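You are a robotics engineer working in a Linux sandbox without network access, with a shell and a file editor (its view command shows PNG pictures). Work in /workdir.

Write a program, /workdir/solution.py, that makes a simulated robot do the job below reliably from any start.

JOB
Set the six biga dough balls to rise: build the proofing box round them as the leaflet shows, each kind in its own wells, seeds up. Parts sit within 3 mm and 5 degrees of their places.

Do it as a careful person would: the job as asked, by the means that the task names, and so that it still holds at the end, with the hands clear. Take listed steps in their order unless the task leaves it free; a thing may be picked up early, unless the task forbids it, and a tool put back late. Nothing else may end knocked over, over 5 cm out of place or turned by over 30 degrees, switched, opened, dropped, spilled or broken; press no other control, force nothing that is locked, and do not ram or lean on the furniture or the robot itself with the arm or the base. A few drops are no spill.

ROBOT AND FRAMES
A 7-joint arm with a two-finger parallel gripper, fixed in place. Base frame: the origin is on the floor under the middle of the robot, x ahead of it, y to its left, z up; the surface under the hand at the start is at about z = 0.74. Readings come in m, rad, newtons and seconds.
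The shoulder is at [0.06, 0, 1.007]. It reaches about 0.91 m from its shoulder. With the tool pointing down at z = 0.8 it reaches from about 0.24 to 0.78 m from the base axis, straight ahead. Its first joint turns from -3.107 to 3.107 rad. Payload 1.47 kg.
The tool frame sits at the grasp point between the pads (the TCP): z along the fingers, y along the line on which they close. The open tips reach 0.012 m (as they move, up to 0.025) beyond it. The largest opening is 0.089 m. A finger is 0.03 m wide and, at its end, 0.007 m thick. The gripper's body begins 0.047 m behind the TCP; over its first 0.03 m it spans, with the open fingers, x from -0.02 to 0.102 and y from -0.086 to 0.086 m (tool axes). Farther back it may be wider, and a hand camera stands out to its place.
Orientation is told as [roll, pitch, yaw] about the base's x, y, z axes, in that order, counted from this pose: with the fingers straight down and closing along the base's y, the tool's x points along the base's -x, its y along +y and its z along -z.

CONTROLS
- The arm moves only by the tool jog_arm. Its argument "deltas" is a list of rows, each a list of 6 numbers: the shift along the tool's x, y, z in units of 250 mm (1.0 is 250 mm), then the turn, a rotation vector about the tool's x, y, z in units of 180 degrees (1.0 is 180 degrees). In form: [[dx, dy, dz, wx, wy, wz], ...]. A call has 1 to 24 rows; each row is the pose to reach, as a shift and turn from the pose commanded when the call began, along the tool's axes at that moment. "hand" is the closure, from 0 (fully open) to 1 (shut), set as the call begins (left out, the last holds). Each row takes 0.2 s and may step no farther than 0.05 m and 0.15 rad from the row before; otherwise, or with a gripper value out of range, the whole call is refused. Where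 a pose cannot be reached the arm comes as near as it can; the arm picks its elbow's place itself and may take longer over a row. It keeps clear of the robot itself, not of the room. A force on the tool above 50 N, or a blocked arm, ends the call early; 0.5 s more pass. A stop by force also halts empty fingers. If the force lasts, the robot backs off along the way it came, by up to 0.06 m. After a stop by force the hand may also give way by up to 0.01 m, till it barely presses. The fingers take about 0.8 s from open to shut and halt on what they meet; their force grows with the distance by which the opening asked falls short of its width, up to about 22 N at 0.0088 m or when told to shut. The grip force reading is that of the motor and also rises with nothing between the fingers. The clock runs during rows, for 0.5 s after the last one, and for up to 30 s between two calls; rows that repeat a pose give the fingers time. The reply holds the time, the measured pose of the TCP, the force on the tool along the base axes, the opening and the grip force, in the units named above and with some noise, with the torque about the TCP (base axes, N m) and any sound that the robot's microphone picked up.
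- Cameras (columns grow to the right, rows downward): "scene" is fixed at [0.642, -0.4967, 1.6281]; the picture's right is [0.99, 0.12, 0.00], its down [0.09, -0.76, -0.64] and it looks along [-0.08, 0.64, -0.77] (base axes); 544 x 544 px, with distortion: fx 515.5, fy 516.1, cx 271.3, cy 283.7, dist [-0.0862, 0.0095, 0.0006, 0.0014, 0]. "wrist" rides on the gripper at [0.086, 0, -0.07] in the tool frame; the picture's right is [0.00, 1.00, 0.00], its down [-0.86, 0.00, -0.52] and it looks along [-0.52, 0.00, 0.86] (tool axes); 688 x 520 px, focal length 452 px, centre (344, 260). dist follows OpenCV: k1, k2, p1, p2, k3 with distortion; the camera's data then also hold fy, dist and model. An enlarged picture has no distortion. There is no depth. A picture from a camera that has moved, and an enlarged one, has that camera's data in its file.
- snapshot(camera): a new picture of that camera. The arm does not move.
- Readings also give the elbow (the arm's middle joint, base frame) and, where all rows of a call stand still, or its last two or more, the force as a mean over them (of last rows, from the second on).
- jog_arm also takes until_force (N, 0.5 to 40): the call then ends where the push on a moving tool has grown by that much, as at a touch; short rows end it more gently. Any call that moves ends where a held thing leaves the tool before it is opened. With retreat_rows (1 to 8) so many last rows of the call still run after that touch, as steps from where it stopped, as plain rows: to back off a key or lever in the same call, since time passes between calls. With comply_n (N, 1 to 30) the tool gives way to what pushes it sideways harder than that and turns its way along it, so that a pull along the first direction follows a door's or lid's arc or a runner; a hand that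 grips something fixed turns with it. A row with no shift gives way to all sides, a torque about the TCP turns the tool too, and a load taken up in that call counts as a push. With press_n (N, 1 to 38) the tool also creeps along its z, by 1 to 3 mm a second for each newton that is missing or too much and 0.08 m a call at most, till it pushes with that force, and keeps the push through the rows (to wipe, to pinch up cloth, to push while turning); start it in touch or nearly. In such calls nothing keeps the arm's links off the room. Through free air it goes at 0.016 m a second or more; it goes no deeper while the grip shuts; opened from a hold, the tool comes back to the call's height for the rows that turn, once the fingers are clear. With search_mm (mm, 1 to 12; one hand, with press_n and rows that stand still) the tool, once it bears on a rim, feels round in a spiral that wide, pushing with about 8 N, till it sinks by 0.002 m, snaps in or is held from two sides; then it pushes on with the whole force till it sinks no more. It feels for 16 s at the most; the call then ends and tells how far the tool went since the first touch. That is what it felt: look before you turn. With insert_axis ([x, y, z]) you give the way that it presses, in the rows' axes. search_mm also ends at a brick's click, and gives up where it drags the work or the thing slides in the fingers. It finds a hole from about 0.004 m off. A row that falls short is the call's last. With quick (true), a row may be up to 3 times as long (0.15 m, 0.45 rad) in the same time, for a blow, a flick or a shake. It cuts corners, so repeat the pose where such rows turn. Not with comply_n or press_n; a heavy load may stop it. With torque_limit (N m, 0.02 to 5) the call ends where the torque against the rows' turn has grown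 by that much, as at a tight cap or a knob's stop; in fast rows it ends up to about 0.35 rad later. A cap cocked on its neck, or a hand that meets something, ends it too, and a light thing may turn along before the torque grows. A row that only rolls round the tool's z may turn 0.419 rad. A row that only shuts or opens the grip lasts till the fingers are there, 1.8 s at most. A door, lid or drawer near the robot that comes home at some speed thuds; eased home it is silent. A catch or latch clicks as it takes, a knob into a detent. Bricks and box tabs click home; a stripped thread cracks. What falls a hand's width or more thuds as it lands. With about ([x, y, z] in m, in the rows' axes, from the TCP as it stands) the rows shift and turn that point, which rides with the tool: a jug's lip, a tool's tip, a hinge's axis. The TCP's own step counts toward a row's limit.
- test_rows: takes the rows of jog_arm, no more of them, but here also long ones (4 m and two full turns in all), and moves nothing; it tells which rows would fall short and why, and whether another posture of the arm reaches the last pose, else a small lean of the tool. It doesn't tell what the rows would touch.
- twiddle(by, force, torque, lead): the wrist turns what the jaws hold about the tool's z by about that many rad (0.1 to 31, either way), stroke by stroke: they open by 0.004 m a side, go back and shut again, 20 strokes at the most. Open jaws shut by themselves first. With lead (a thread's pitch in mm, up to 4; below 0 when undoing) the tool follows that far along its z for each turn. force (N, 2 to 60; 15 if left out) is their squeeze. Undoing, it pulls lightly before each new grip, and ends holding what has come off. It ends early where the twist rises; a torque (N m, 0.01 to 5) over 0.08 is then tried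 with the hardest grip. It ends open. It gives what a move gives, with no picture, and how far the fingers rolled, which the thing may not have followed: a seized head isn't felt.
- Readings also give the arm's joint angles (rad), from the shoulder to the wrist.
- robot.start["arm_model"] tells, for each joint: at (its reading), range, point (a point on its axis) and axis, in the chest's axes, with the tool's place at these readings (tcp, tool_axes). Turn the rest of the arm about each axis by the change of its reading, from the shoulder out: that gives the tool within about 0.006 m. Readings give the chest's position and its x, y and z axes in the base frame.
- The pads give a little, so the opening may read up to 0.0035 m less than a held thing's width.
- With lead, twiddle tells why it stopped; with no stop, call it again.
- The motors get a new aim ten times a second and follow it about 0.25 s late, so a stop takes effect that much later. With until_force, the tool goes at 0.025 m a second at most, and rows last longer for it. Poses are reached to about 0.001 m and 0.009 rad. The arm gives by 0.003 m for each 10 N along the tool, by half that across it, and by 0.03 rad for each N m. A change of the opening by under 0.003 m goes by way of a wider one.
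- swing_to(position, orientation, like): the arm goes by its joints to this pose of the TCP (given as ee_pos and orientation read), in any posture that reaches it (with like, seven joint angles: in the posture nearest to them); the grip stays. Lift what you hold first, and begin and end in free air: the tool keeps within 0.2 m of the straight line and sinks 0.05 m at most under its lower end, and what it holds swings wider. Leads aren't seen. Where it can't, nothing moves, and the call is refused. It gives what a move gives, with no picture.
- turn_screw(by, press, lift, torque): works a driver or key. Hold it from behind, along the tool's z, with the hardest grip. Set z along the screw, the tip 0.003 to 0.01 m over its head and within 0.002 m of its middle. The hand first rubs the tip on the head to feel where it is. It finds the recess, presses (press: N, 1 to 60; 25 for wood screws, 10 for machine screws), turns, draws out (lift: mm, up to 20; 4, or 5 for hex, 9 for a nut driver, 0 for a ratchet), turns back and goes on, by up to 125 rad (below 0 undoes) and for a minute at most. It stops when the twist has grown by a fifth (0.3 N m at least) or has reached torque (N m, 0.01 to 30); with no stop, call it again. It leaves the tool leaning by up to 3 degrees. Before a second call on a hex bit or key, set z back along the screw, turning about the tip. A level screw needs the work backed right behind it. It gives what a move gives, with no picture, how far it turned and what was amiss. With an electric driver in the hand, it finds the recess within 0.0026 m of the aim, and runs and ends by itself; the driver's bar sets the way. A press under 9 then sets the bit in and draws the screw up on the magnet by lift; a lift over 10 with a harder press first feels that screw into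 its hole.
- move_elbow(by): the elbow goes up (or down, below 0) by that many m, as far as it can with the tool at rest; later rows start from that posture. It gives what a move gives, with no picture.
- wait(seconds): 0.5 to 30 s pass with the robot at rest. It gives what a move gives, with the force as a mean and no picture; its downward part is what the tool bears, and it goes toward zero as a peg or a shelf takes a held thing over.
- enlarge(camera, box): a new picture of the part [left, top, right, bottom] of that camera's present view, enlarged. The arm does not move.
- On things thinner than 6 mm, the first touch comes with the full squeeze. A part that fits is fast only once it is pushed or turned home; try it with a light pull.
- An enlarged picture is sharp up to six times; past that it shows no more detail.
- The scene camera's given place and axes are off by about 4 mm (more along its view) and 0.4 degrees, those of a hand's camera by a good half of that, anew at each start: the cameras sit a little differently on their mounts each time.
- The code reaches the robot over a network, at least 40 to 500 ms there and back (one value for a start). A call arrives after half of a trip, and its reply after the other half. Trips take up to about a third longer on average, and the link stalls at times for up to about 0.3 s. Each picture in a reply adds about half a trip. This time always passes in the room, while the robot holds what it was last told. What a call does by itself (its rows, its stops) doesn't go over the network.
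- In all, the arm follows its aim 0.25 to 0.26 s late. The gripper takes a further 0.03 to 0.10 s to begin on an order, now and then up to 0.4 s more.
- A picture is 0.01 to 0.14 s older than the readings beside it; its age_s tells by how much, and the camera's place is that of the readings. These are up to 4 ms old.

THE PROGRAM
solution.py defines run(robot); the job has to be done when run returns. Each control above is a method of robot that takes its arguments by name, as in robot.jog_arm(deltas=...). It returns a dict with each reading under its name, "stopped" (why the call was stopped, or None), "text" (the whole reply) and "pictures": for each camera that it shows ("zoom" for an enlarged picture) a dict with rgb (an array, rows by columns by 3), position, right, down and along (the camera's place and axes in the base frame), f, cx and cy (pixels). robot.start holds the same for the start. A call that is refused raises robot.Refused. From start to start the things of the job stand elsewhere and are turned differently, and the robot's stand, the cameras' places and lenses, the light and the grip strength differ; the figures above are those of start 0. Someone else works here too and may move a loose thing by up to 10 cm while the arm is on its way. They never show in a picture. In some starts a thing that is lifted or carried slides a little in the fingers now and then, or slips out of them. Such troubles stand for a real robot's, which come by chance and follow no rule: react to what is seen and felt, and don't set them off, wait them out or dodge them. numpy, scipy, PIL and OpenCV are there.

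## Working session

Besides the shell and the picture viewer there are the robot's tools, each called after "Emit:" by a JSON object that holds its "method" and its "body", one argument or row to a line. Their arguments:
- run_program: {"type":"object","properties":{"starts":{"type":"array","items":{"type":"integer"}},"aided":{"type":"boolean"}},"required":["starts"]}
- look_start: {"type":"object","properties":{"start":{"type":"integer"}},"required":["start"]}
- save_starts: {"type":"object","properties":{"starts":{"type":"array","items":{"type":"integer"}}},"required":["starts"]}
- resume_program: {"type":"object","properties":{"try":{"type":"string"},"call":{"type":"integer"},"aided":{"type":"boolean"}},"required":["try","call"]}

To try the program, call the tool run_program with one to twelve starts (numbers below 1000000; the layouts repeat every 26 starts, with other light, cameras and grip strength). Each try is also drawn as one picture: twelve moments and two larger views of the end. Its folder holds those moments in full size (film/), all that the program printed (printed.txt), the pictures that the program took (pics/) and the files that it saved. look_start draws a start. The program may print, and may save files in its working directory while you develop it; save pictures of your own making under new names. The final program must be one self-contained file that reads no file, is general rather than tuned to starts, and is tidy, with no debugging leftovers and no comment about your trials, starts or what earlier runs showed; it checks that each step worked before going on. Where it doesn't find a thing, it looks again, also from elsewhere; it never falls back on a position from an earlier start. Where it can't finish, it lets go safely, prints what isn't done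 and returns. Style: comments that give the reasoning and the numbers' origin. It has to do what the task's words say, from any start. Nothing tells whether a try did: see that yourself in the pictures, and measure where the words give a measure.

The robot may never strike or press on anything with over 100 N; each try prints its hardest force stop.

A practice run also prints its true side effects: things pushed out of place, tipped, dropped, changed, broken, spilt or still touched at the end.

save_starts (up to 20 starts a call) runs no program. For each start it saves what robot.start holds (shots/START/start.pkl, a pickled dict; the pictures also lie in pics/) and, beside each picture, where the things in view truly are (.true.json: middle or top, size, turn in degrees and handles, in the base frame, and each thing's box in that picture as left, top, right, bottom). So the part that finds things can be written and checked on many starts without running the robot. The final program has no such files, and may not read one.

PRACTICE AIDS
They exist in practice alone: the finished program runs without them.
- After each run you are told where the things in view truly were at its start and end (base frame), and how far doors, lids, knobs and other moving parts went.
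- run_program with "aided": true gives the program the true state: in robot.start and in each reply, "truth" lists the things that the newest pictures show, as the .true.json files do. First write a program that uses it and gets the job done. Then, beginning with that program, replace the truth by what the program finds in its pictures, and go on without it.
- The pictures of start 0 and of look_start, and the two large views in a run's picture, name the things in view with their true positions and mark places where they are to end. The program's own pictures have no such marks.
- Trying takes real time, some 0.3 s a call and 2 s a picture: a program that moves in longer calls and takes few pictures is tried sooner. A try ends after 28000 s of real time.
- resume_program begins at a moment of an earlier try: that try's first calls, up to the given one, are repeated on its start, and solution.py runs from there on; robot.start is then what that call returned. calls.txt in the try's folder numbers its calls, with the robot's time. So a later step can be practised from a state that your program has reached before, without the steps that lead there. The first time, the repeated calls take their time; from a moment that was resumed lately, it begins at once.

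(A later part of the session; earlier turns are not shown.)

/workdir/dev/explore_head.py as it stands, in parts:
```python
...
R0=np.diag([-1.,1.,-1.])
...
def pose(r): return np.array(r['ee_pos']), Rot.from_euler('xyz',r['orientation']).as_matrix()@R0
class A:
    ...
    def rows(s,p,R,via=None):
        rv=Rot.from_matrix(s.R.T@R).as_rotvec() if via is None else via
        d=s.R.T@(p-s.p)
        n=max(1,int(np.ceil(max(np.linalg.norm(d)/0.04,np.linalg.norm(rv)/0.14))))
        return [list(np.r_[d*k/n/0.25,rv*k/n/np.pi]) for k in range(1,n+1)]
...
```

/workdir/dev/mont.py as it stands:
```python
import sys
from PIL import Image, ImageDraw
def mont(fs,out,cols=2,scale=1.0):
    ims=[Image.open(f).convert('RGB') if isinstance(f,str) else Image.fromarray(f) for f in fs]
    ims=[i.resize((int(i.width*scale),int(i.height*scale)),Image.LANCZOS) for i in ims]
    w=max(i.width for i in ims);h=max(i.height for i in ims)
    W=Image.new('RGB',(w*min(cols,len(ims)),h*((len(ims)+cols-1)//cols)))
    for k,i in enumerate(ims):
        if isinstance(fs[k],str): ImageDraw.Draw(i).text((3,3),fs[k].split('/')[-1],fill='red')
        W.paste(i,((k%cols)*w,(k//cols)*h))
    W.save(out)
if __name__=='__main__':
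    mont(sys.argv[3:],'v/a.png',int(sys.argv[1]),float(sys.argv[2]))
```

```bash
cd /workdir; cut -c1-200 runs/005_start0/printed.txt | head -32; ls runs/005_start0/pics/*png | xargs -n1 basename | tr '\n' ' '
```

```text
go 8 [-0.1 -0.2 -0.6] [-2.3 -2.3  0.4] None [] [0.499, 0.061, 0.017, 1.923, 0.365, 1.278, -1.969] [0.0, 0.2, 0.6] 2.3
go 13 [ 0.2 -0.9 -0.8] [1.1 1.5 0.9] None [] [0.382, -0.264, 0.274, 2.37, 0.19, 0.668, -0.253] [-0.2, 0.0, 0.0] 2.7
go 13 [ 0.8 -0.4 -0.1] [-1.2 -1.2 -3.2] None [] [0.079, 0.01, 0.78, 1.998, -0.405, 1.196, 1.81] [-0.2, 0.5, -0.9] 2.5
go 11 [-1.   0.   0.2] [-2.4 -0.8 -2.7] None [] [0.237, 0.354, 0.627, 1.562, -0.283, 1.658, 2.958] [0.3, 0.1, -0.6] 3.1
go 2 [-1.1  0.   0.1] [-2.4 -0.8 -0.7] None [] [0.237, 0.354, 0.627, 1.562, -0.283, 1.658, 2.957] [-0.4, 0.2, -0.3] 1.0
go 11 [-2.6  1.   0.8] [-0.3  2.3  3.9] None [] [0.744, 0.401, 0.965, 1.719, -0.595, 1.593, 2.597] [0.1, 0.3, 0.0] 2.8
go 2 [-1.7  1.2  1.2] [-0.3  2.3  3.9] None [] [0.728, 0.438, 0.981, 1.756, -0.628, 1.555, 2.632] [0.2, 0.6, 0.5] 1.0
go 2 [-1.1  0.3  1. ] [1.1 1.1 2.8] None [] [0.724, 0.407, 0.988, 1.723, -0.602, 1.595, 2.601] [-0.7, 1.1, -0.3] 1.3
go 14 [-0.  -0.2  0.4] [-0.1  0.1 -1. ] None [] [0.572, 0.911, 1.168, 1.154, -0.59, 1.78, 0.752] [0.2, -0.3, -0.5] 3.2
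go 3 [0.2 0.8 0.6] [-0.1  0.1 -2. ] None [] [0.529, 0.969, 1.157, 1.279, -0.637, 1.653, 0.771] [-0.5, -0.1, 0.3] 1.7
go 3 [ 1.5 -0.3  1.4] [ 1.2  1.5 -1.6] None [] [0.576, 0.906, 1.159, 1.148, -0.585, 1.78, 0.745] [0.5, 0.2, 0.6] 1.2
go 12 [-1.1 -0.7  0.7] [ 2.7 -0.2  2. ] None [] [0.147, 0.909, 1.71, 1.911, -0.899, 1.447, -0.272] [-0.2, -0.1, -0.6] 2.1
go 2 [-0.9 -0.   0.2] [ 2.7 -0.2  1. ] None [] [0.154, 0.925, 1.655, 1.958, -0.935, 1.384, -0.257] [0.6, 0.5, 0.3] 1.7
go 2 [-1.5  1.2  1.5] [ 2.7 -0.2  1. ] None [] [0.155, 0.911, 1.709, 1.902, -0.901, 1.452, -0.271] [0.0, -0.6, 0.0] 1.0
go 7 [0.2 0.5 0.8] [-2.8  0.2  2.2] None [] [0.398, 1.11, 1.497, 1.23, -0.944, 1.435, -0.644] [0.3, 0.0, -0.2] 1.6
go 2 [-0.   0.5  0.9] [-1.5 -1.3  3.7] None [] [0.398, 1.11, 1.497, 1.232, -0.946, 1.433, -0.644] [-0.1, 0.9, -0.9] 1.6
go 12 [-0.9  1.2  0.4] [-1.  -2.4  1.1] None [] [0.394, 0.86, 1.59, 1.848, -1.285, 1.51, -1.304] [0.3, 0.7, 0.5] 2.4
go 7 [-0.4 -0.   0.1] [2.8 2.7 1. ] None [] [0.96, 1.023, 1.285, 0.864, -1.115, 1.796, -1.105] [0.3, -0.4, -0.7] 1.9
go 2 [-0.5  0.1  0.3] [2.8 2.7 1. ] None [] [0.958, 1.023, 1.286, 0.866, -1.115, 1.794, -1.105] [-0.1, 0.2, 0.4] 1.0
go 20 [-33.   31.1   2.5] [-16.5 -34.1  28.4] None [] [-0.063, 1.248, 1.459, 0.375, -0.944, 2.016, -1.974] [-0.4, -0.3, -0.2] 5.3
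go 3 [-30.5  30.4   2.8] [-17.8 -35.6  28.4] None [] [-0.271, 1.333, 1.566, 0.733, -0.998, 1.876, -1.866] [1.2, -0.3, -0.4] 2.3
go 13 [-30.7  27.9   1.1] [-16.8 -29.3  23.4] None [] [-0.991, 1.201, 1.578, 1.932, -1.288, 0.988, 0.077] [0.4, -0.1, 1.0] 2.6
go 3 [-32.8  30.1   0.4] [-15.3 -30.6  23.4] None [] [-0.995, 1.162, 1.674, 1.892, -1.211, 1.073, 0.058] [0.5, -0.3, 0.4] 1.2
go 14 [-34.4  27.5  -3.3] [-16.9 -35.6  26.1] None [] [-0.447, 0.908, 1.567, 1.768, -1.337, 1.627, -1.14] [-1.7, 0.0, -0.2] 2.7
go 3 [-31.2  25.7  -4.5] [-17.6 -36.3  24.1] None [] [-0.428, 0.991, 1.45, 1.848, -1.442, 1.527, -1.054] [0.4, -1.1, -0.1] 1.8
go 3 [-33.6  27.7  -2.6] [-14.9 -36.   26.9] None [] [-0.445, 0.906, 1.566, 1.766, -1.335, 1.625, -1.141] [0.5, 0.0, 0.2] 1.5
go 13 [-84.   33.7  -0.2] [-80.5 -32.1 504.7] None [] [0.365, 1.189, 1.098, 0.333, -1.262, 1.972, -0.745] [0.2, -0.4, -0.4] 3.0
go 3 [-81.9  29.2   1.7] [-85.  -31.9 505.3] None [] [0.138, 1.107, 1.0, 0.787, -1.072, 1.765, -0.576] [-0.5, -0.5, 1.0] 2.0
go 3 [-85.   32.1   1.6] [-83.2 -33.  507.3] None [] [0.295, 1.108, 0.944, 0.499, -1.066, 1.906, -0.698] [-0.1, 0.1, 0.6] 1.4
go 14 [-43.6  45.5   7.9] [-85.8 -35.9 507.1] None [] [-0.435, 0.944, 1.314, 1.346, -1.171, 1.349, -2.314] [0.2, -0.4, -0.4] 3.2
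go 3 [-41.9  41.8   9. ] [-85.8 -35.8 505.1] None [] [-0.459, 0.997, 1.292, 1.414, -1.232, 1.283, -2.272] [-0.8, -1.0, -0.1] 1.8
go 3 [-43.5  44.8   8.3] [-85.8 -35.9 507.1] None [] [-0.436, 0.944, 1.316, 1.347, -1.173, 1.349, -2.314] [0.0, -0.5, -0.3] 1.8
000_scene.png 000_wrist.png 003_wrist.png 004_zoom.png 005_zoom.png 006_zoom.png 010_wrist.png 011_zoom.png 013_zoom.png 014_zoom.png 018_wrist.png 021_wrist.png 028_wrist.png 034_wrist.png 035_zoom.png 041_wrist.png 042_zoom.png 048_wrist.png 049_zoom.png 053_wrist.png 054_zoom.png 058_wrist.png 059_zoom.png 065_wrist.png 066_zoom.png 070_wrist.png 076_wrist.png 077_zoom.png 083_wrist.png 089_wrist.png 090_zoom.png 096_wrist.png 097_zoom.png 103_wrist.png 104_zoom.png 110_wrist.png 111_zoom.png 112_zoom.png 113_zoom.png 114_zoom.png 
```

```bash
cd /workdir; P=runs/005_start0/pics; python3 dev/mont.py 3 0.8 $P/{003_wrist,004_zoom,005_zoom,006_zoom,028_wrist,034_wrist,035_zoom,042_zoom,048_wrist}.png; cp v/a.png v/b.png;  python3 dev/mont.py 3 0.8 $P/{049_zoom,053_wrist,054_zoom,058_wrist,059_zoom,065_wrist,066_zoom,076_wrist,077_zoom}.png
```

```text
(no output)
```

View /workdir/v/b.png

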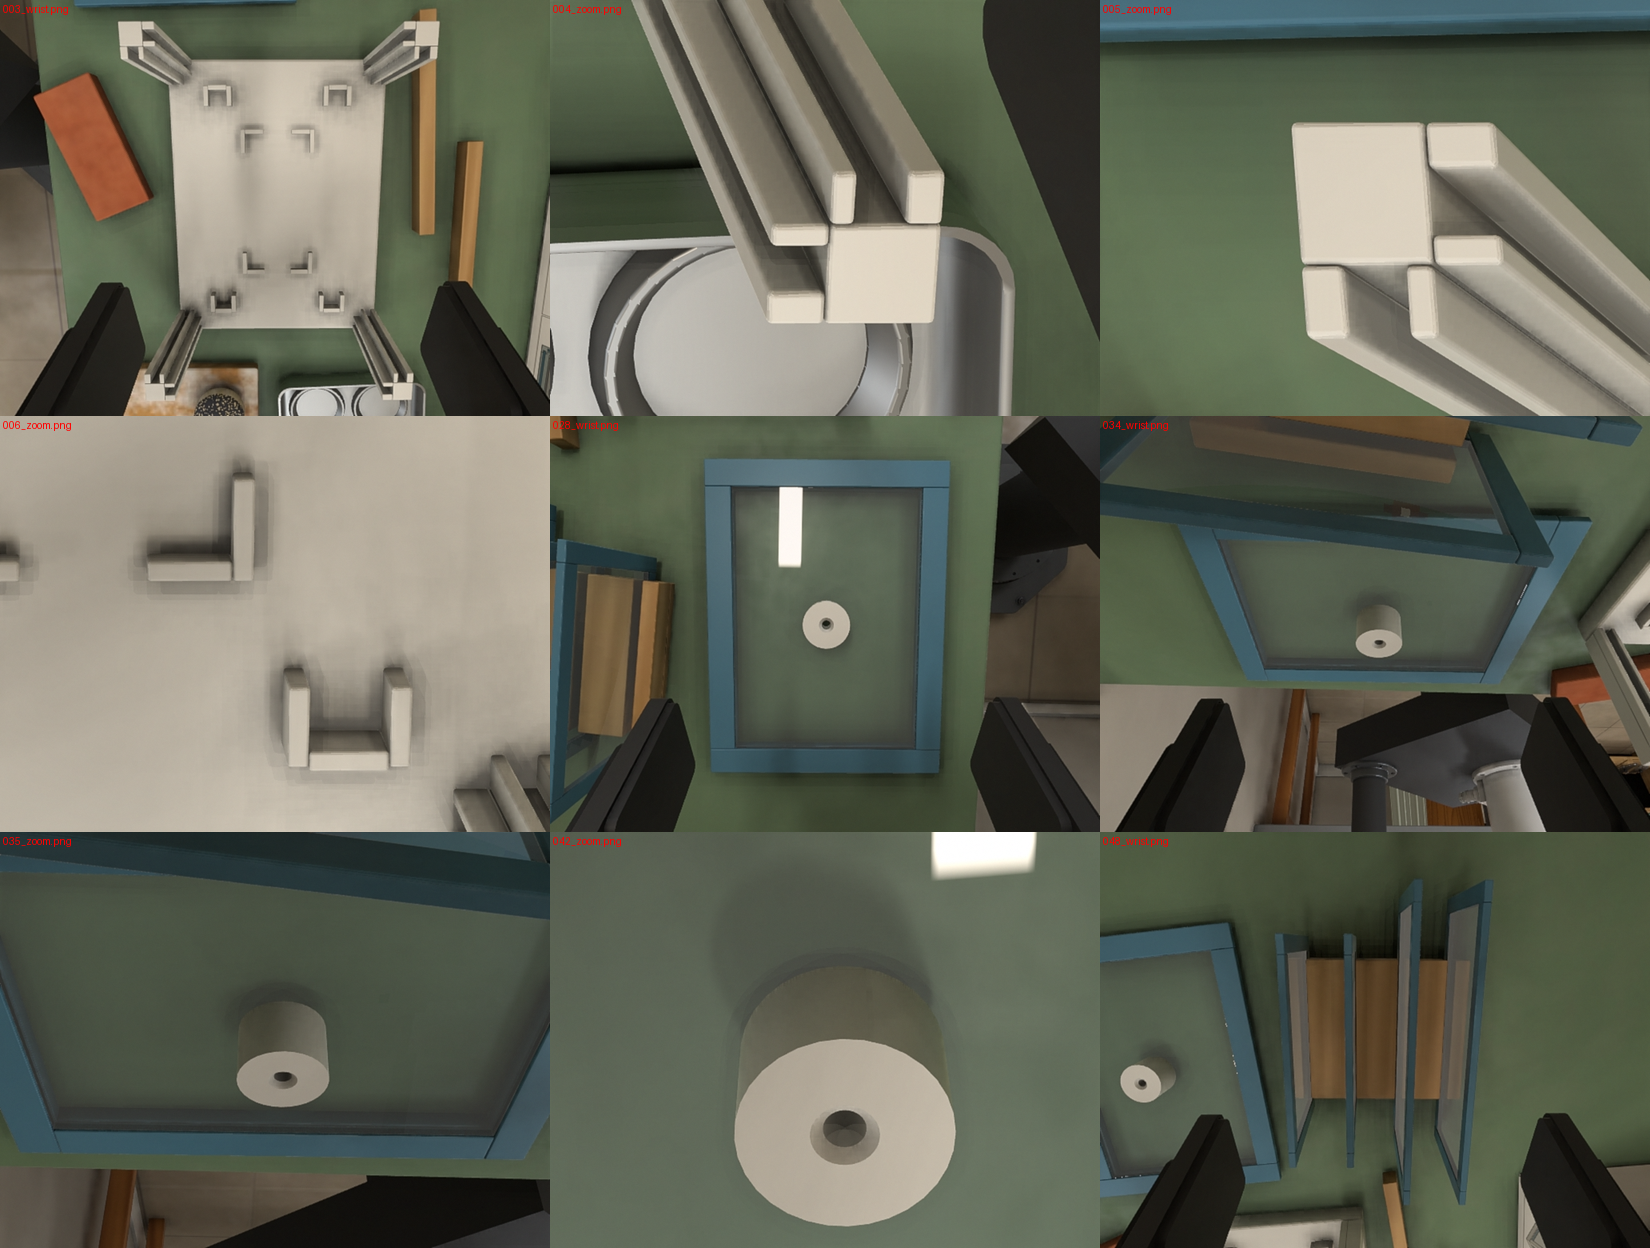

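View /workdir/v/a.png

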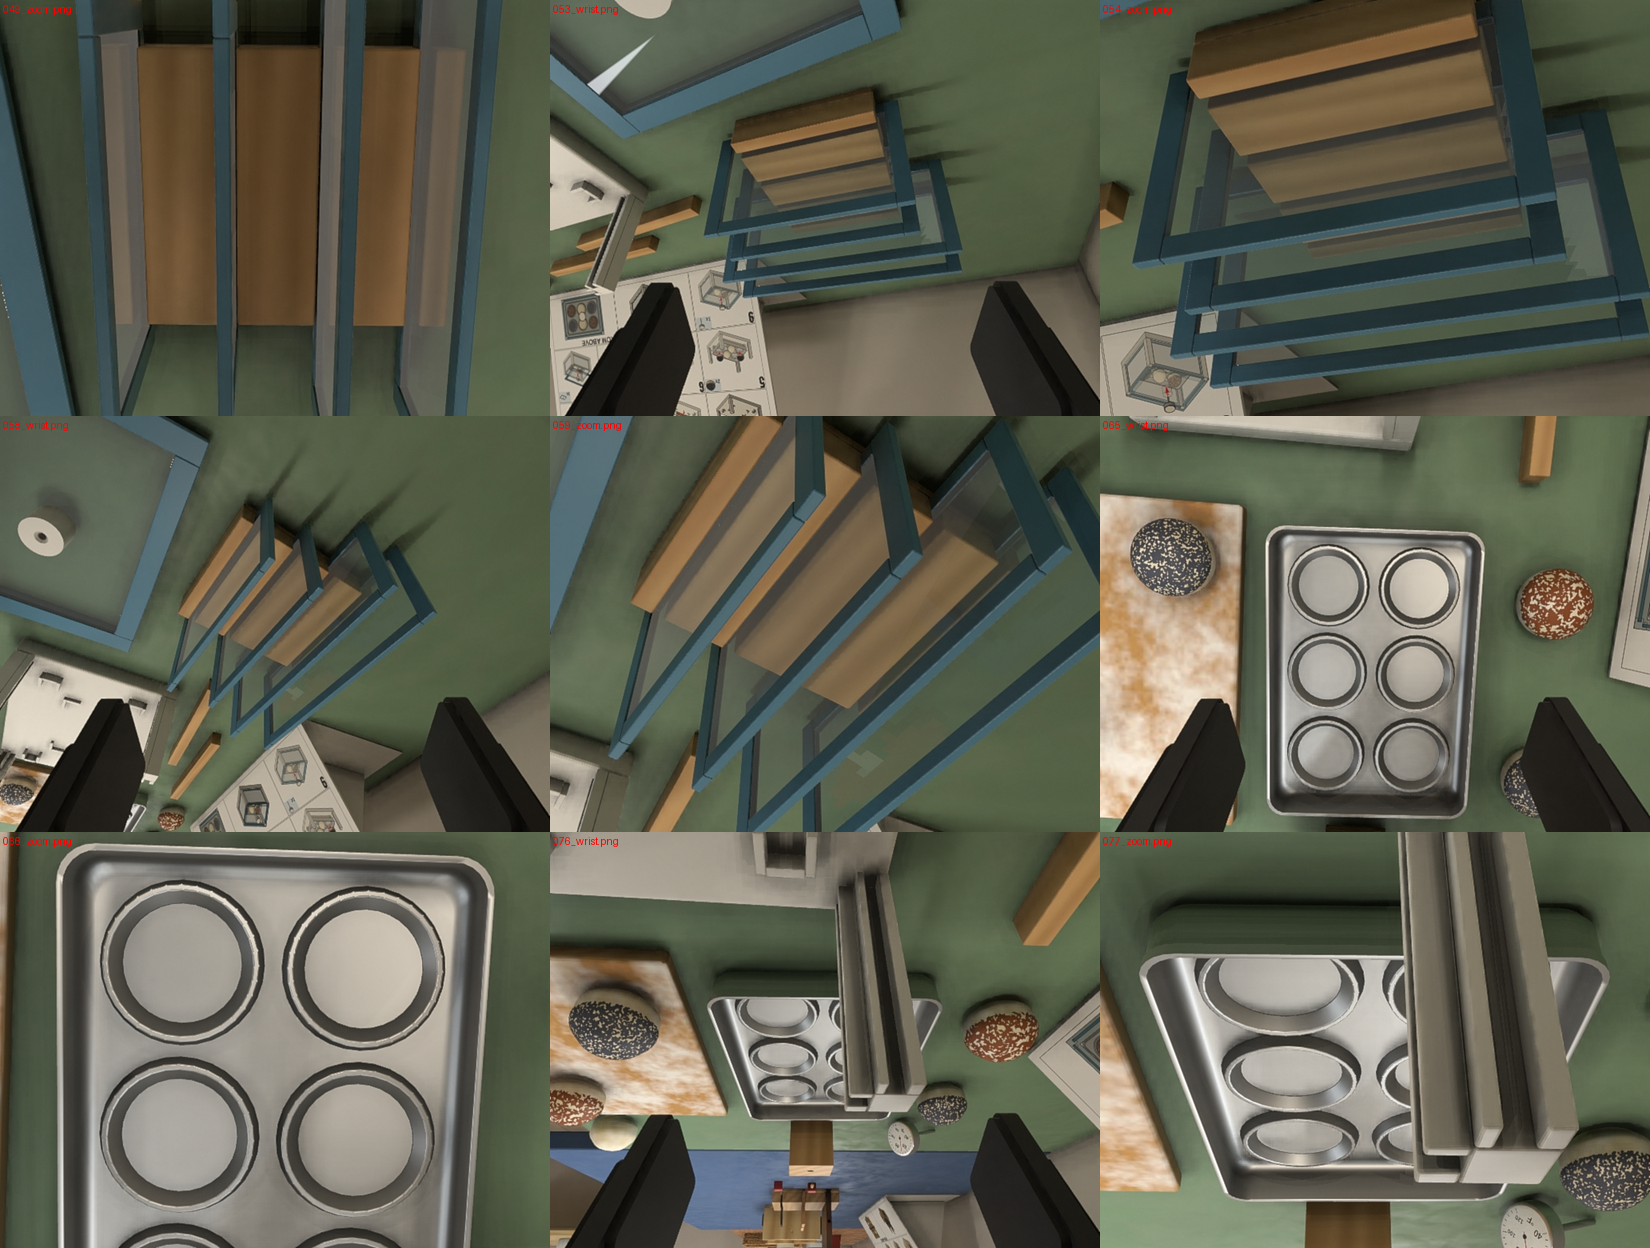

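```bash
cd /workdir; P=runs/005_start0/pics; python3 dev/mont.py 3 0.8 $P/{089_wrist,090_zoom,097_zoom,110_wrist,111_zoom,112_zoom,113_zoom,114_zoom,083_wrist}.png
```

```text
(no output)
```

View /workdir/v/a.png

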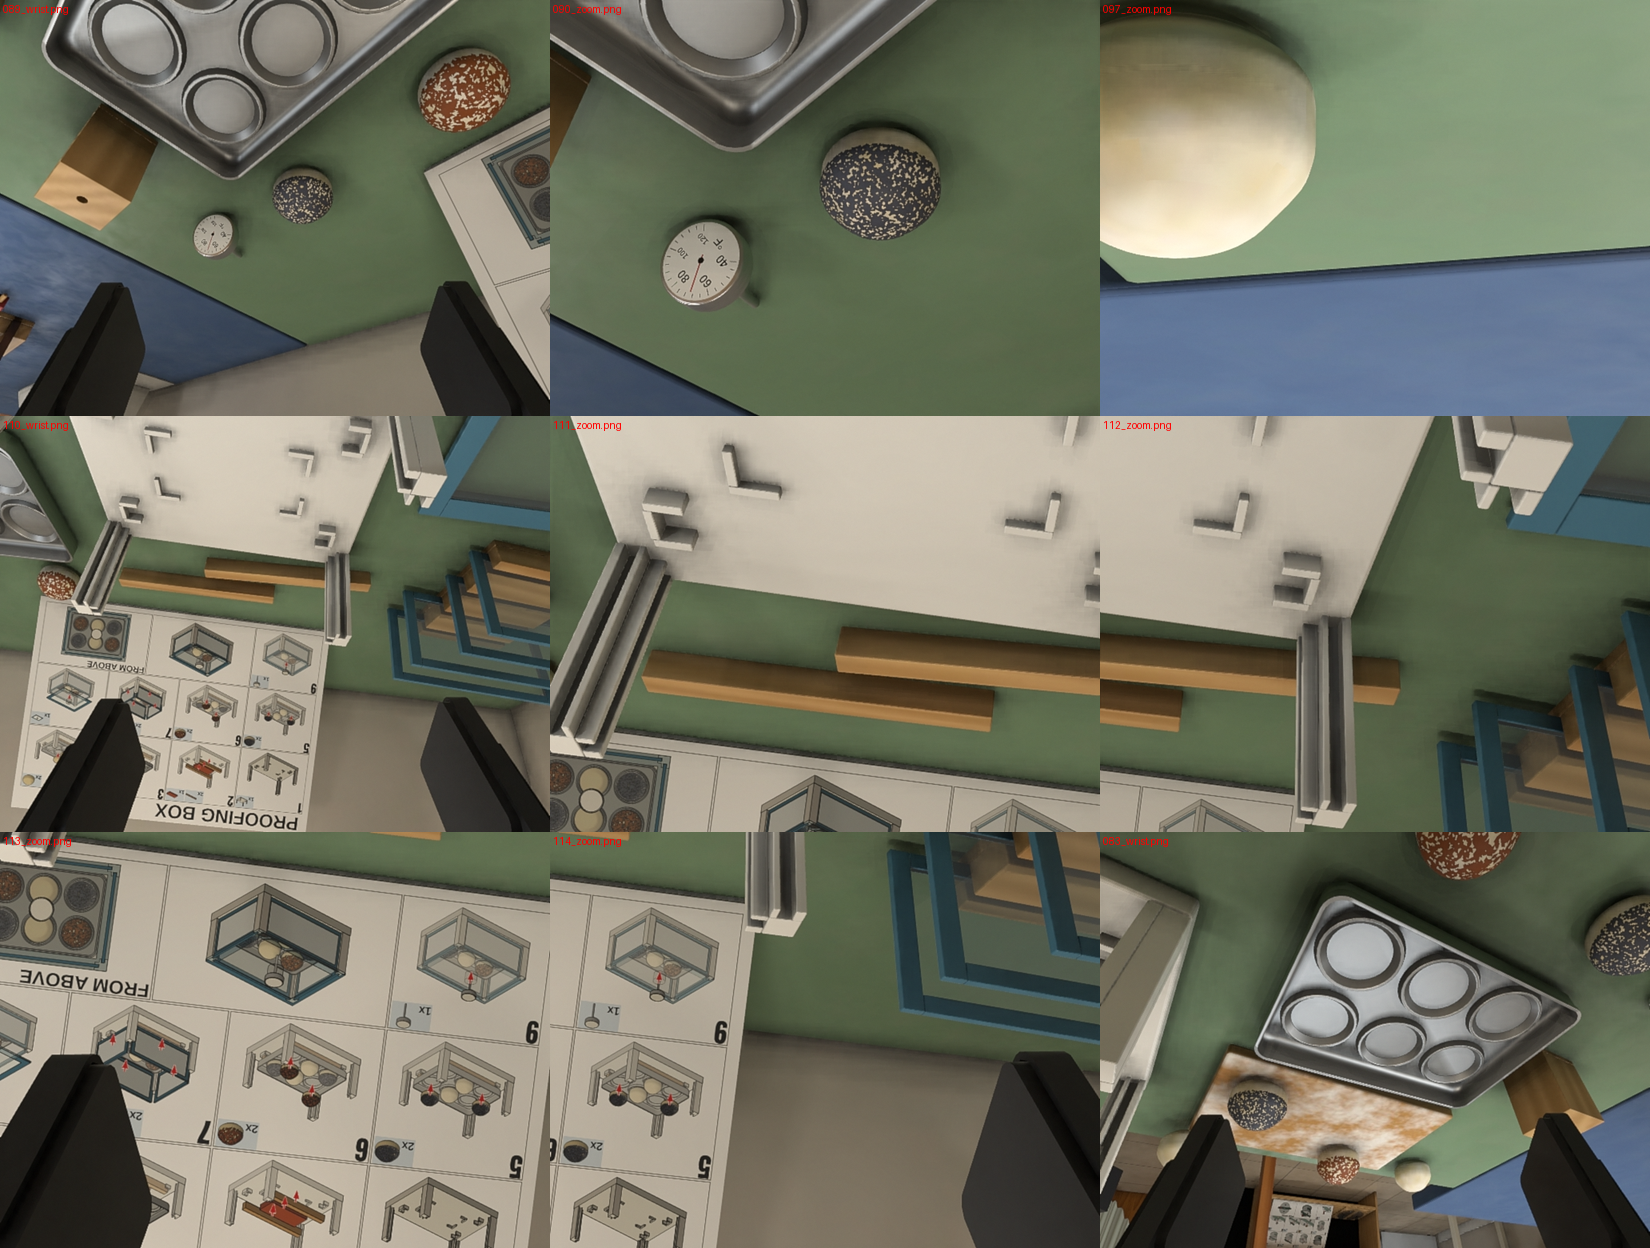

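```bash
cd /workdir; cat > dev/dl.py <<'E'
import numpy as np, json, cv2, glob, pickle
from PIL import Image, ImageDraw
from scipy.spatial.transform import Rotation as Rot
def load(f):
    d=json.load(open(f[:-4]+'.json'))
    for k in('position','right','down','along'): d[k]=np.array(d[k])
    d['rgb']=np.array(Image.open(f).convert('RGB')); d['name']=f
    return d
def Rz(a): return Rot.from_euler('z',a).as_matrix()
def proj(p,P):
    d=np.asarray(P)-p['position']; z=d@p['along']
    return np.stack([p['cx']+p['f']*(d@p['right'])/z,p['cy']+p['f']*(d@p['down'])/z],-1)
def rect(p,o,ex,ey,xr,yr,res,grid=10):
    xs=np.arange(xr[0],xr[1],res);ys=np.arange(yr[1],yr[0],-res)
    X,Y=np.meshgrid(xs,ys); P=np.array(o)+X[...,None]*1e-3*np.array(ex)+Y[...,None]*1e-3*np.array(ey)
    uv=(proj(p,P)-0.5).astype(np.float32)
    im=Image.fromarray(cv2.remap(p['rgb'],uv[...,0],uv[...,1],cv2.INTER_CUBIC)); d=ImageDraw.Draw(im,'RGBA')
    for x in range(int(np.ceil(xr[0]/grid))*grid,int(xr[1]),grid):
        u=(x-xr[0])/res; d.line([u,0,u,im.height],fill=(255,0,0,70)); d.text((u+1,0),str(x),fill='yellow')
    for y in range(int(np.ceil(yr[0]/grid))*grid,int(yr[1]),grid):
        v=(yr[1]-y)/res; d.line([0,v,im.width,v],fill=(255,0,0,70)); d.text((0,v),str(y),fill='yellow')
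    return np.array(im)
E
cd /workdir; python3 - <<'E'
import sys; sys.path.insert(0,'dev')
from dl import *; from mont import mont
P='runs/005_start0/pics/'
R=Rz(np.radians(-45)); c=np.array([.426,.299,0])
a=rect(load(P+'004_zoom.png'),c+[0,0,.858],R[:,0],R[:,1],(90,135),(60,105),0.08,5)
b=rect(load(P+'005_zoom.png'),c+[0,0,.858],R[:,0],R[:,1],(-135,-90),(-105,-60),0.08,5)
d=rect(load(P+'006_zoom.png'),c+[0,0,.762],R[:,0],R[:,1],(35,110),(0,75),0.133,5)
e=rect(load(P+'003_wrist.png'),c+[0,0,.754],R[:,0],R[:,1],(-140,140),(-140,140),0.5,20)
mont([a,b,d,e],'v/a.png',2)
E
python3 -c "
import json
for s in range(26):
    T=json.load(open(f'/workdir/shots/{s}/pics/000_scene.true.json'))['things']
    print(s,[ (round(t['foot_top_z'][0],3),t['tilt']) for t in T if 'ball' in t['name'] or 'base' in t['name']], set((tuple(t['size']),t['tilt']) for t in T if 'ball' not in t['name'] and 'pane' not in t['name']) if s in(0,4,19) else '')
"
```

```text
0 [(0.74, 0), (0.752, 0), (0.74, 0), (0.74, 0), (0.752, 0), (0.752, 0), (0.74, 0)] {((0.246, 0.186, 0.037), 0), ((0.204, 0.144, 0.024), 0), ((0.12, 0.054, 0.017), 0), ((0.192, 0.014, 0.02), 0), ((0.246, 0.186, 0.118), 0)}
1 [(0.74, 0), (0.731, 39), (0.74, 0), (0.752, 0), (0.74, 0), (0.752, 0), (0.74, 0)] 
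2 [(0.74, 0), (0.752, 0), (0.74, 0), (0.752, 0), (0.752, 0), (0.74, 0), (0.752, 0)] 
3 [(0.74, 0), (0.74, 0), (0.74, 0), (0.734, 25), (0.74, 0), (0.729, 37), (0.752, 0)] 
4 [(0.74, 0), (0.74, 0), (0.74, 0), (0.74, 0), (0.752, 0), (0.752, 0), (0.74, 0)] {((0.246, 0.186, 0.037), 0), ((0.204, 0.144, 0.024), 0), ((0.042, 0.042, 0.072), 72), ((0.12, 0.054, 0.017), 0), ((0.192, 0.014, 0.02), 0), ((0.246, 0.186, 0.118), 0)}
5 [(0.74, 0), (0.74, 0), (0.752, 0), (0.752, 0), (0.752, 0), (0.74, 0), (0.752, 0)] 
6 [(0.74, 0), (0.752, 0), (0.74, 0), (0.752, 0), (0.752, 0), (0.74, 0), (0.752, 0)] 
7 [(0.74, 0), (0.752, 0), (0.74, 0), (0.752, 0), (0.752, 0), (0.74, 0), (0.74, 0)] 
8 [(0.74, 0), (0.74, 0), (0.752, 0), (0.734, 25), (0.74, 0), (0.74, 0), (0.735, 28)] 
9 [(0.74, 0), (0.752, 0), (0.74, 0), (0.752, 0), (0.74, 0), (0.734, 24), (0.752, 0)] 
10 [(0.74, 0), (0.74, 0), (0.74, 0), (0.752, 0), (0.74, 0), (0.752, 0), (0.752, 0)] 
11 [(0.74, 0), (0.74, 0), (0.752, 0), (0.752, 0), (0.738, 8), (0.74, 0), (0.752, 0)] 
12 [(0.74, 0), (0.752, 0), (0.74, 0), (0.74, 0), (0.74, 0), (0.752, 0), (0.752, 0)] 
13 [(0.74, 0), (0.752, 0), (0.732, 27), (0.752, 0), (0.733, 26), (0.74, 0), (0.74, 0)] 
14 [(0.74, 0), (0.74, 0), (0.752, 0), (0.752, 0), (0.752, 0), (0.74, 0), (0.74, 0)] 
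15 [(0.74, 0), (0.74, 0), (0.752, 0), (0.752, 0), (0.734, 27), (0.74, 0), (0.74, 0)] 
16 [(0.74, 0), (0.752, 0), (0.74, 0), (0.74, 0), (0.74, 0), (0.74, 0), (0.752, 0)] 
17 [(0.74, 0), (0.74, 0), (0.752, 0), (0.74, 0), (0.752, 0), (0.74, 0), (0.752, 0)] 
18 [(0.74, 0), (0.734, 25), (0.752, 0), (0.752, 0), (0.74, 0), (0.74, 0), (0.74, 0)] 
19 [(0.74, 0), (0.752, 0), (0.74, 0), (0.74, 0), (0.752, 0), (0.74, 0), (0.752, 0)] {((0.246, 0.186, 0.037), 0), ((0.204, 0.144, 0.024), 0), ((0.12, 0.054, 0.017), 0), ((0.192, 0.014, 0.02), 0), ((0.246, 0.186, 0.118), 0)}
20 [(0.74, 0), (0.74, 0), (0.752, 0), (0.752, 0), (0.74, 0), (0.74, 0), (0.732, 38)] 
21 [(0.74, 0), (0.74, 0), (0.732, 37), (0.752, 0), (0.74, 0), (0.74, 0), (0.733, 29)] 
22 [(0.74, 0), (0.752, 0), (0.74, 0), (0.752, 0), (0.74, 0), (0.73, 47)] 
23 [(0.74, 0), (0.734, 23), (0.74, 0), (0.752, 0), (0.752, 0), (0.734, 20), (0.74, 0)] 
24 [(0.74, 0), (0.752, 0), (0.74, 0), (0.752, 0), (0.74, 0), (0.74, 0), (0.74, 0)] 
25 [(0.74, 0), (0.736, 25), (0.74, 0), (0.752, 0), (0.74, 0), (0.752, 0), (0.74, 0)] 
```

View /workdir/v/a.png

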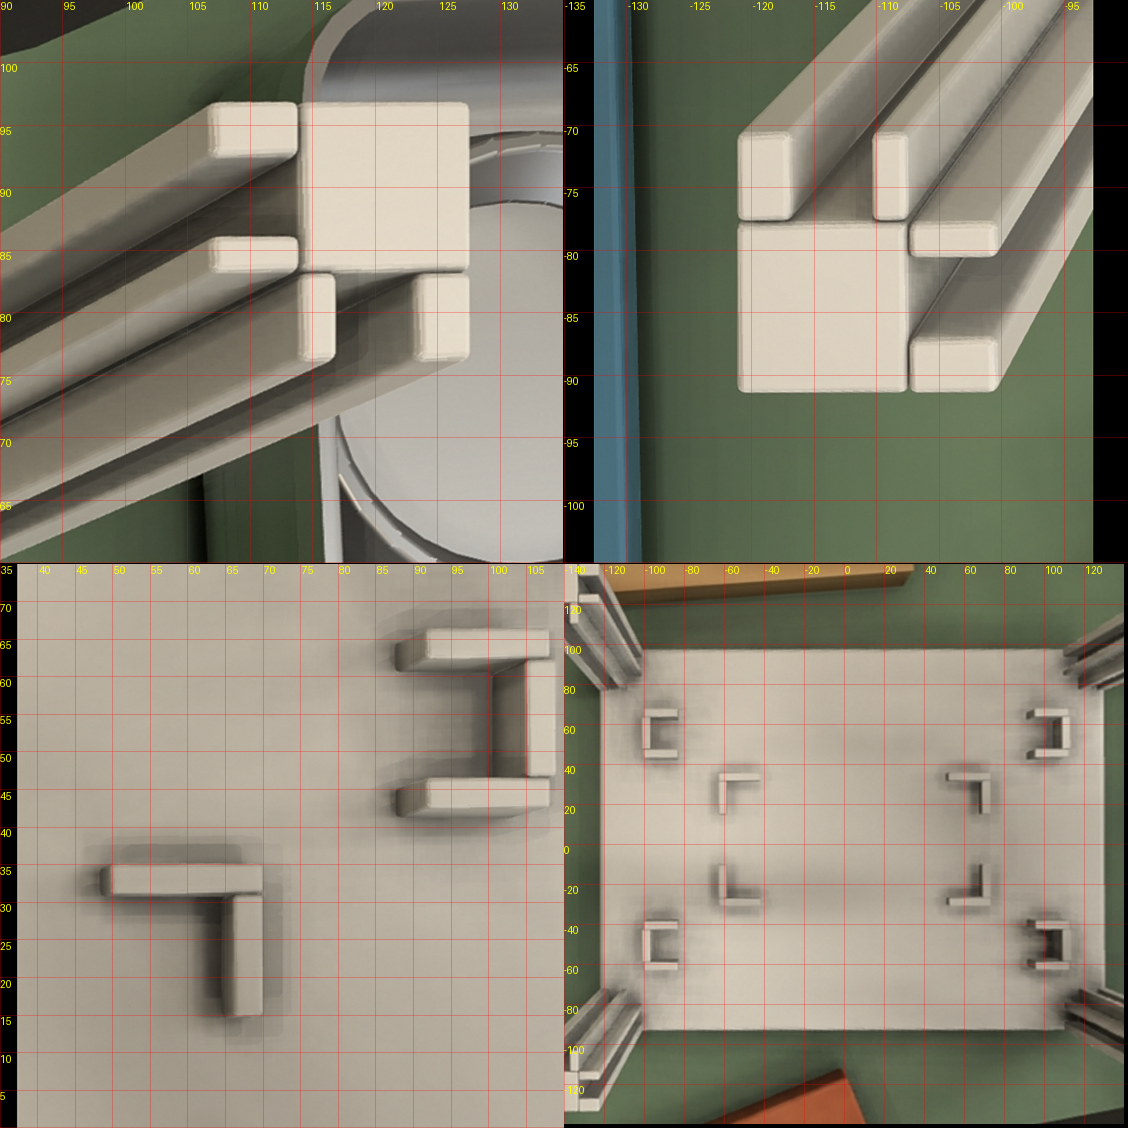

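```bash
cd /workdir; cat dev/explore_head.py > solution.py; cat >> solution.py <<'E'
def run(robot):
    a=A(robot)
    sc=robot.start['pictures']['scene']
    # hand side-on to the scene camera
    p=np.array([0.56,-0.05,1.15])
    def show(tag):
        r=a.r
        pm,Rm=pose(r); print(tag,np.round((pm-a.p)*1e3,1),np.round(Rot.from_matrix(Rm@a.R.T).as_rotvec()*1e3,1),r['clock'])
    z=sc['position']-(p+[0,0,0.05]); z/=np.linalg.norm(z)
    for k,(name,hs) in enumerate([('y',[0,1]),('x',[0,0.45,1])]):
        down=np.array([0,0,-1.]); down=down-z*(down@z); down/=np.linalg.norm(down)
        if name=='y':
            y=z; x=np.cross(y,down)
        else:
            x=-z; y=np.cross(down,x)
        R=np.c_[x,y,down]
        r=robot.swing_to(position=list(p),orientation=list(Rot.from_matrix(R@R0.T).as_euler('xyz')))
        print(r['text']); a.p,a.R=p,R
        for h in hs:
            r=robot.jog_arm(deltas=[[0]*6],hand=h); print(h,r['finger_gap'],r['ee_pos'],r['orientation'])
            u,v=proj(sc,p-down*0.07)
            robot.enlarge(camera='scene',box=[int(u-115),int(v-115),int(u+115),int(v+115)])
            u,v=proj(sc,p-down*0.02)
            robot.enlarge(camera='scene',box=[int(u-60),int(v-60),int(u+60),int(v+60)])
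            robot.snapshot(camera='wrist')
    p=np.array([0.45,0.25,0.95]); R=Rz(-2.3)@R0
    a.r=robot.swing_to(position=list(p),orientation=[0,0,-2.3],like=[0.57,0,0,1.6,0,1.5,-0.3]); a.p,a.R=p,R
    print(a.r['joint angles']); show('swing')
    a.r=robot.wait(seconds=1); show('wait')
    for ax in range(3):
        for sg in (1,-1):
            for k in range(6):
                q=a.p.copy(); q[ax]+=sg*0.0003
                a.r=robot.jog_arm(deltas=a.rows(q,a.R)); a.p=q; show(f'ax{ax} {sg}')
    for sg in (1,-1):
        for k in range(6):
            R=Rz(sg*0.0015)@a.R
            a.r=robot.jog_arm(deltas=a.rows(a.p,R)); a.R=R; show(f'yaw {sg}')
    for k in range(8):
        q=a.p+[0,0,-0.004]
        a.r=robot.jog_arm(deltas=a.rows(q,a.R)); a.p=q; show('down')
    a.r=robot.wait(seconds=2); show('wait')
E
```

```text
(no output)
```

Emit:
{"method": "run_program", "body": {
  "starts": [0]
}}

```text
start 0: the program ran to its end; ended at 81 s after 81 calls; force stops 0; side effects: none; picture: runs/006_start0/film.png
truly, at the start (base frame, m): proofing box base middle [0.426, 0.299, 0.799], turned -45.0 degrees; terracotta warming tile middle [0.277, 0.217, 0.748], turned 157.0 degrees; roll pan middle [0.682, 0.154, 0.752], turned -42.0 degrees; wooden rail middle [0.472, 0.438, 0.75], turned 139.0 degrees; wooden rail middle [0.58, 0.394, 0.75], turned -44.0 degrees; floured dough ball middle [0.426, 0.054, 0.77], turned -169.0 degrees; floured dough ball middle [0.636, -0.137, 0.758], turned 97.0 degrees; poppy seed dough ball middle [0.824, 0.194, 0.758], turned 147.0 degrees; poppy seed dough ball middle [0.535, 0.11, 0.77], turned -45.0 degrees; flax seed dough ball middle [0.561, -0.038, 0.77], turned -15.0 degrees; flax seed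 dough ball middle [0.725, 0.286, 0.758], turned 23.0 degrees; short side pane middle [0.245, 0.573, 0.797], turned -50.0 degrees; short side pane middle [0.276, 0.599, 0.797], turned -50.0 degrees; long side pane middle [0.307, 0.624, 0.797], turned -50.0 degrees; long side pane middle [0.338, 0.65, 0.797], turned -50.0 degrees; proofing box lid middle [0.164, 0.449, 0.759], turned -44.0 degrees
truly, at the end (base frame, m): proofing box base middle [0.426, 0.299, 0.799], turned -45.0 degrees; terracotta warming tile middle [0.277, 0.217, 0.748], turned 157.0 degrees; roll pan middle [0.682, 0.154, 0.752], turned -42.0 degrees; wooden rail middle [0.472, 0.438, 0.75], turned 139.0 degrees; wooden rail middle [0.58, 0.394, 0.75], turned -44.0 degrees; floured dough ball middle [0.426, 0.054, 0.77], turned -169.0 degrees; floured dough ball middle [0.636, -0.137, 0.758], turned 97.0 degrees; poppy seed dough ball middle [0.824, 0.194, 0.758], turned 147.0 degrees; poppy seed dough ball middle [0.535, 0.11, 0.77], turned -45.0 degrees; flax seed dough ball middle [0.561, -0.038, 0.77], turned -15.0 degrees; flax seed dough ball middle [0.725, 0.286, 0.758], turned 23.0 degrees; short side pane middle [0.245, 0.573, 0.797], turned -50.0 degrees; short side pane middle [0.276, 0.599, 0.797], turned -50.0 degrees; proofing box lid middle [0.164, 0.449, 0.759], turned -44.0 degrees; dial thermometer middle [0.905, 0.125, 0.753], turned -95.0 degrees; floured board middle [0.563, 0.025, 0.746], turned -45.0 degrees

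ax0 1 [-0.4 -0.1  0. ] [-3.5 -0.9  0. ] 25.7
ax0 1 [-0.2  0.4  0.1] [-3.5 -0.9  0. ] 26.7
ax0 1 [-0.5  0.1  0.1] [-2.  -2.2 -0. ] 27.6
ax0 1 [0.4 0.4 0.2] [-2.  -2.2 -0. ] 28.6
ax0 1 [-0.   0.4  0.2] [-2.  -2.2 -0. ] 29.5
ax0 -1 [0.4 0.5 0.2] [-2.  -2.2 -0. ] 30.4
ax0 -1 [-0.4  0.1  0. ] [-2.  -2.2 -0. ] 31.4
ax0 -1 [0.1 0.1 0.1] [-2.  -2.2 -0. ] 32.4
ax0 -1 [0.3 0.1 0.1] [-2.  -2.2 -0. ] 33.4
ax0 -1 [-0.4  0.2  0. ] [-2.  -2.2 -0. ] 34.4
ax0 -1 [-0.1  0.2 -0.1] [-2.  -2.2 -0. ] 35.3
ax1 1 [-0.2 -0.1 -0.1] [-2.  -2.2 -0. ] 36.3
ax1 1 [ 0.8  0.5 -0.1] [-3.5 -0.9  0. ] 37.2
ax1 1 [ 0.5 -0.3  0. ] [-2.  -2.2 -0. ] 38.2
ax1 1 [0.1 0.5 0.1] [-2.  -2.2 -0. ] 39.1
ax1 1 [ 0.2 -0.   0.1] [-2.  -2.2 -0. ] 40.1
ax1 1 [ 0.2 -0.2  0.1] [-2.  -2.2 -0. ] 41.1
ax1 -1 [ 0.2 -0.   0.1] [-2.  -2.2 -0. ] 42.1
ax1 -1 [0.2 0.4 0.1] [-2.  -2.2 -0. ] 43.0
ax1 -1 [ 0.4 -0.5  0. ] [-2.  -2.2 -0. ] 44.0
ax1 -1 [-0.6 -0.2  0. ] [-2.  -2.2 -0. ] 45.0
ax1 -1 [-0.6  0.1  0. ] [-2.  -2.2 -0. ] 46.0
ax1 -1 [-0.6  0.4  0. ] [-2.  -2.2 -0. ] 46.9
ax2 1 [-0.6  0.4 -0.3] [-2.  -2.2 -0. ] 47.9
ax2 1 [-0.8  0.4  0.8] [-2.  -2.2 -0. ] 48.9
ax2 1 [-0.8  0.3  0.3] [-2.  -2.2 -0. ] 49.9
ax2 1 [-0.8  0.3  0.1] [-2.  -2.2 -0. ] 50.8
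ax2 1 [-0.8  0.3 -0.3] [-2.  -2.2 -0. ] 51.8
ax2 1 [0.3 0.5 0.5] [-2.  -2.2 -0. ] 52.7
ax2 -1 [ 0.1  0.5 -0.6] [-3.5 -0.9  0. ] 53.7
ax2 -1 [ 0.1  0.5 -0.1] [-2.  -2.2 -0. ] 54.6
ax2 -1 [0.2 0.5 0.1] [-2.  -2.2 -0. ] 55.6
ax2 -1 [0.2 0.5 0.4] [-2.  -2.2 -0. ] 56.5
ax2 -1 [0.2 0.5 0.7] [-2.  -2.2 -0. ] 57.5
ax2 -1 [-0.7  0.1  0. ] [-2.  -2.2 -0. ] 58.5
yaw 1 [-0.6  0.1  0. ] [-2.  -2.2 -1.5] 59.4
yaw 1 [-0.7  0.1  0. ] [-2.  -2.2 -3. ] 60.4
yaw 1 [-0.7  0.1  0. ] [-2.  -2.2 -4.5] 61.4
yaw 1 [ 0.5 -1.   0. ] [-3.5 -0.9  3. ] 62.4
yaw 1 [ 0.4 -0.8  0. ] [-2.  -2.3  1.5] 63.4
yaw 1 [ 0.5 -0.8  0. ] [-2.  -2.3 -0. ] 64.3
yaw -1 [ 0.4 -0.8  0. ] [-2.  -2.3  1.5] 65.3
yaw -1 [ 0.4 -0.8  0. ] [-2.  -2.3  3. ] 66.2
yaw -1 [ 0.4 -0.8  0. ] [-2.  -2.3  4.5] 67.3
yaw -1 [-0.9  0.4  0. ] [-2.  -2.2  6. ] 68.2
yaw -1 [ 0.1  0.2 -0.1] [-3.5 -0.9 -1.5] 69.2
yaw -1 [0.1 0.3 0. ] [-2.  -2.2 -0. ] 70.1
down [0.4 0.5 0.4] [-2.  -2.2 -0. ] 71.1
down [ 0.7 -0.7  0.1] [-2.  -2.2 -0. ] 72.1
down [-0.5 -0.4 -0.7] [-3.5 -0.9  0. ] 73.1
down [ 0.2 -0.5 -0.8] [-2.  -2.2 -0. ] 74.1
down [ 0.2 -0.3 -0.4] [-3.5 -0.9  0. ] 75.1
down [ 0.3 -0.3  0. ] [-2.  -2.2 -0. ] 76.0
down [ 0.4 -0.2 -0.6] [-3.5 -0.9  0. ] 77.0
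down [ 0.  -0.4 -0.6] [-3.5 -0.9  0. ] 78.0
wait [ 0.2 -0.2 -0.3] [-2.  -2.2 -0. ] 80.7
```

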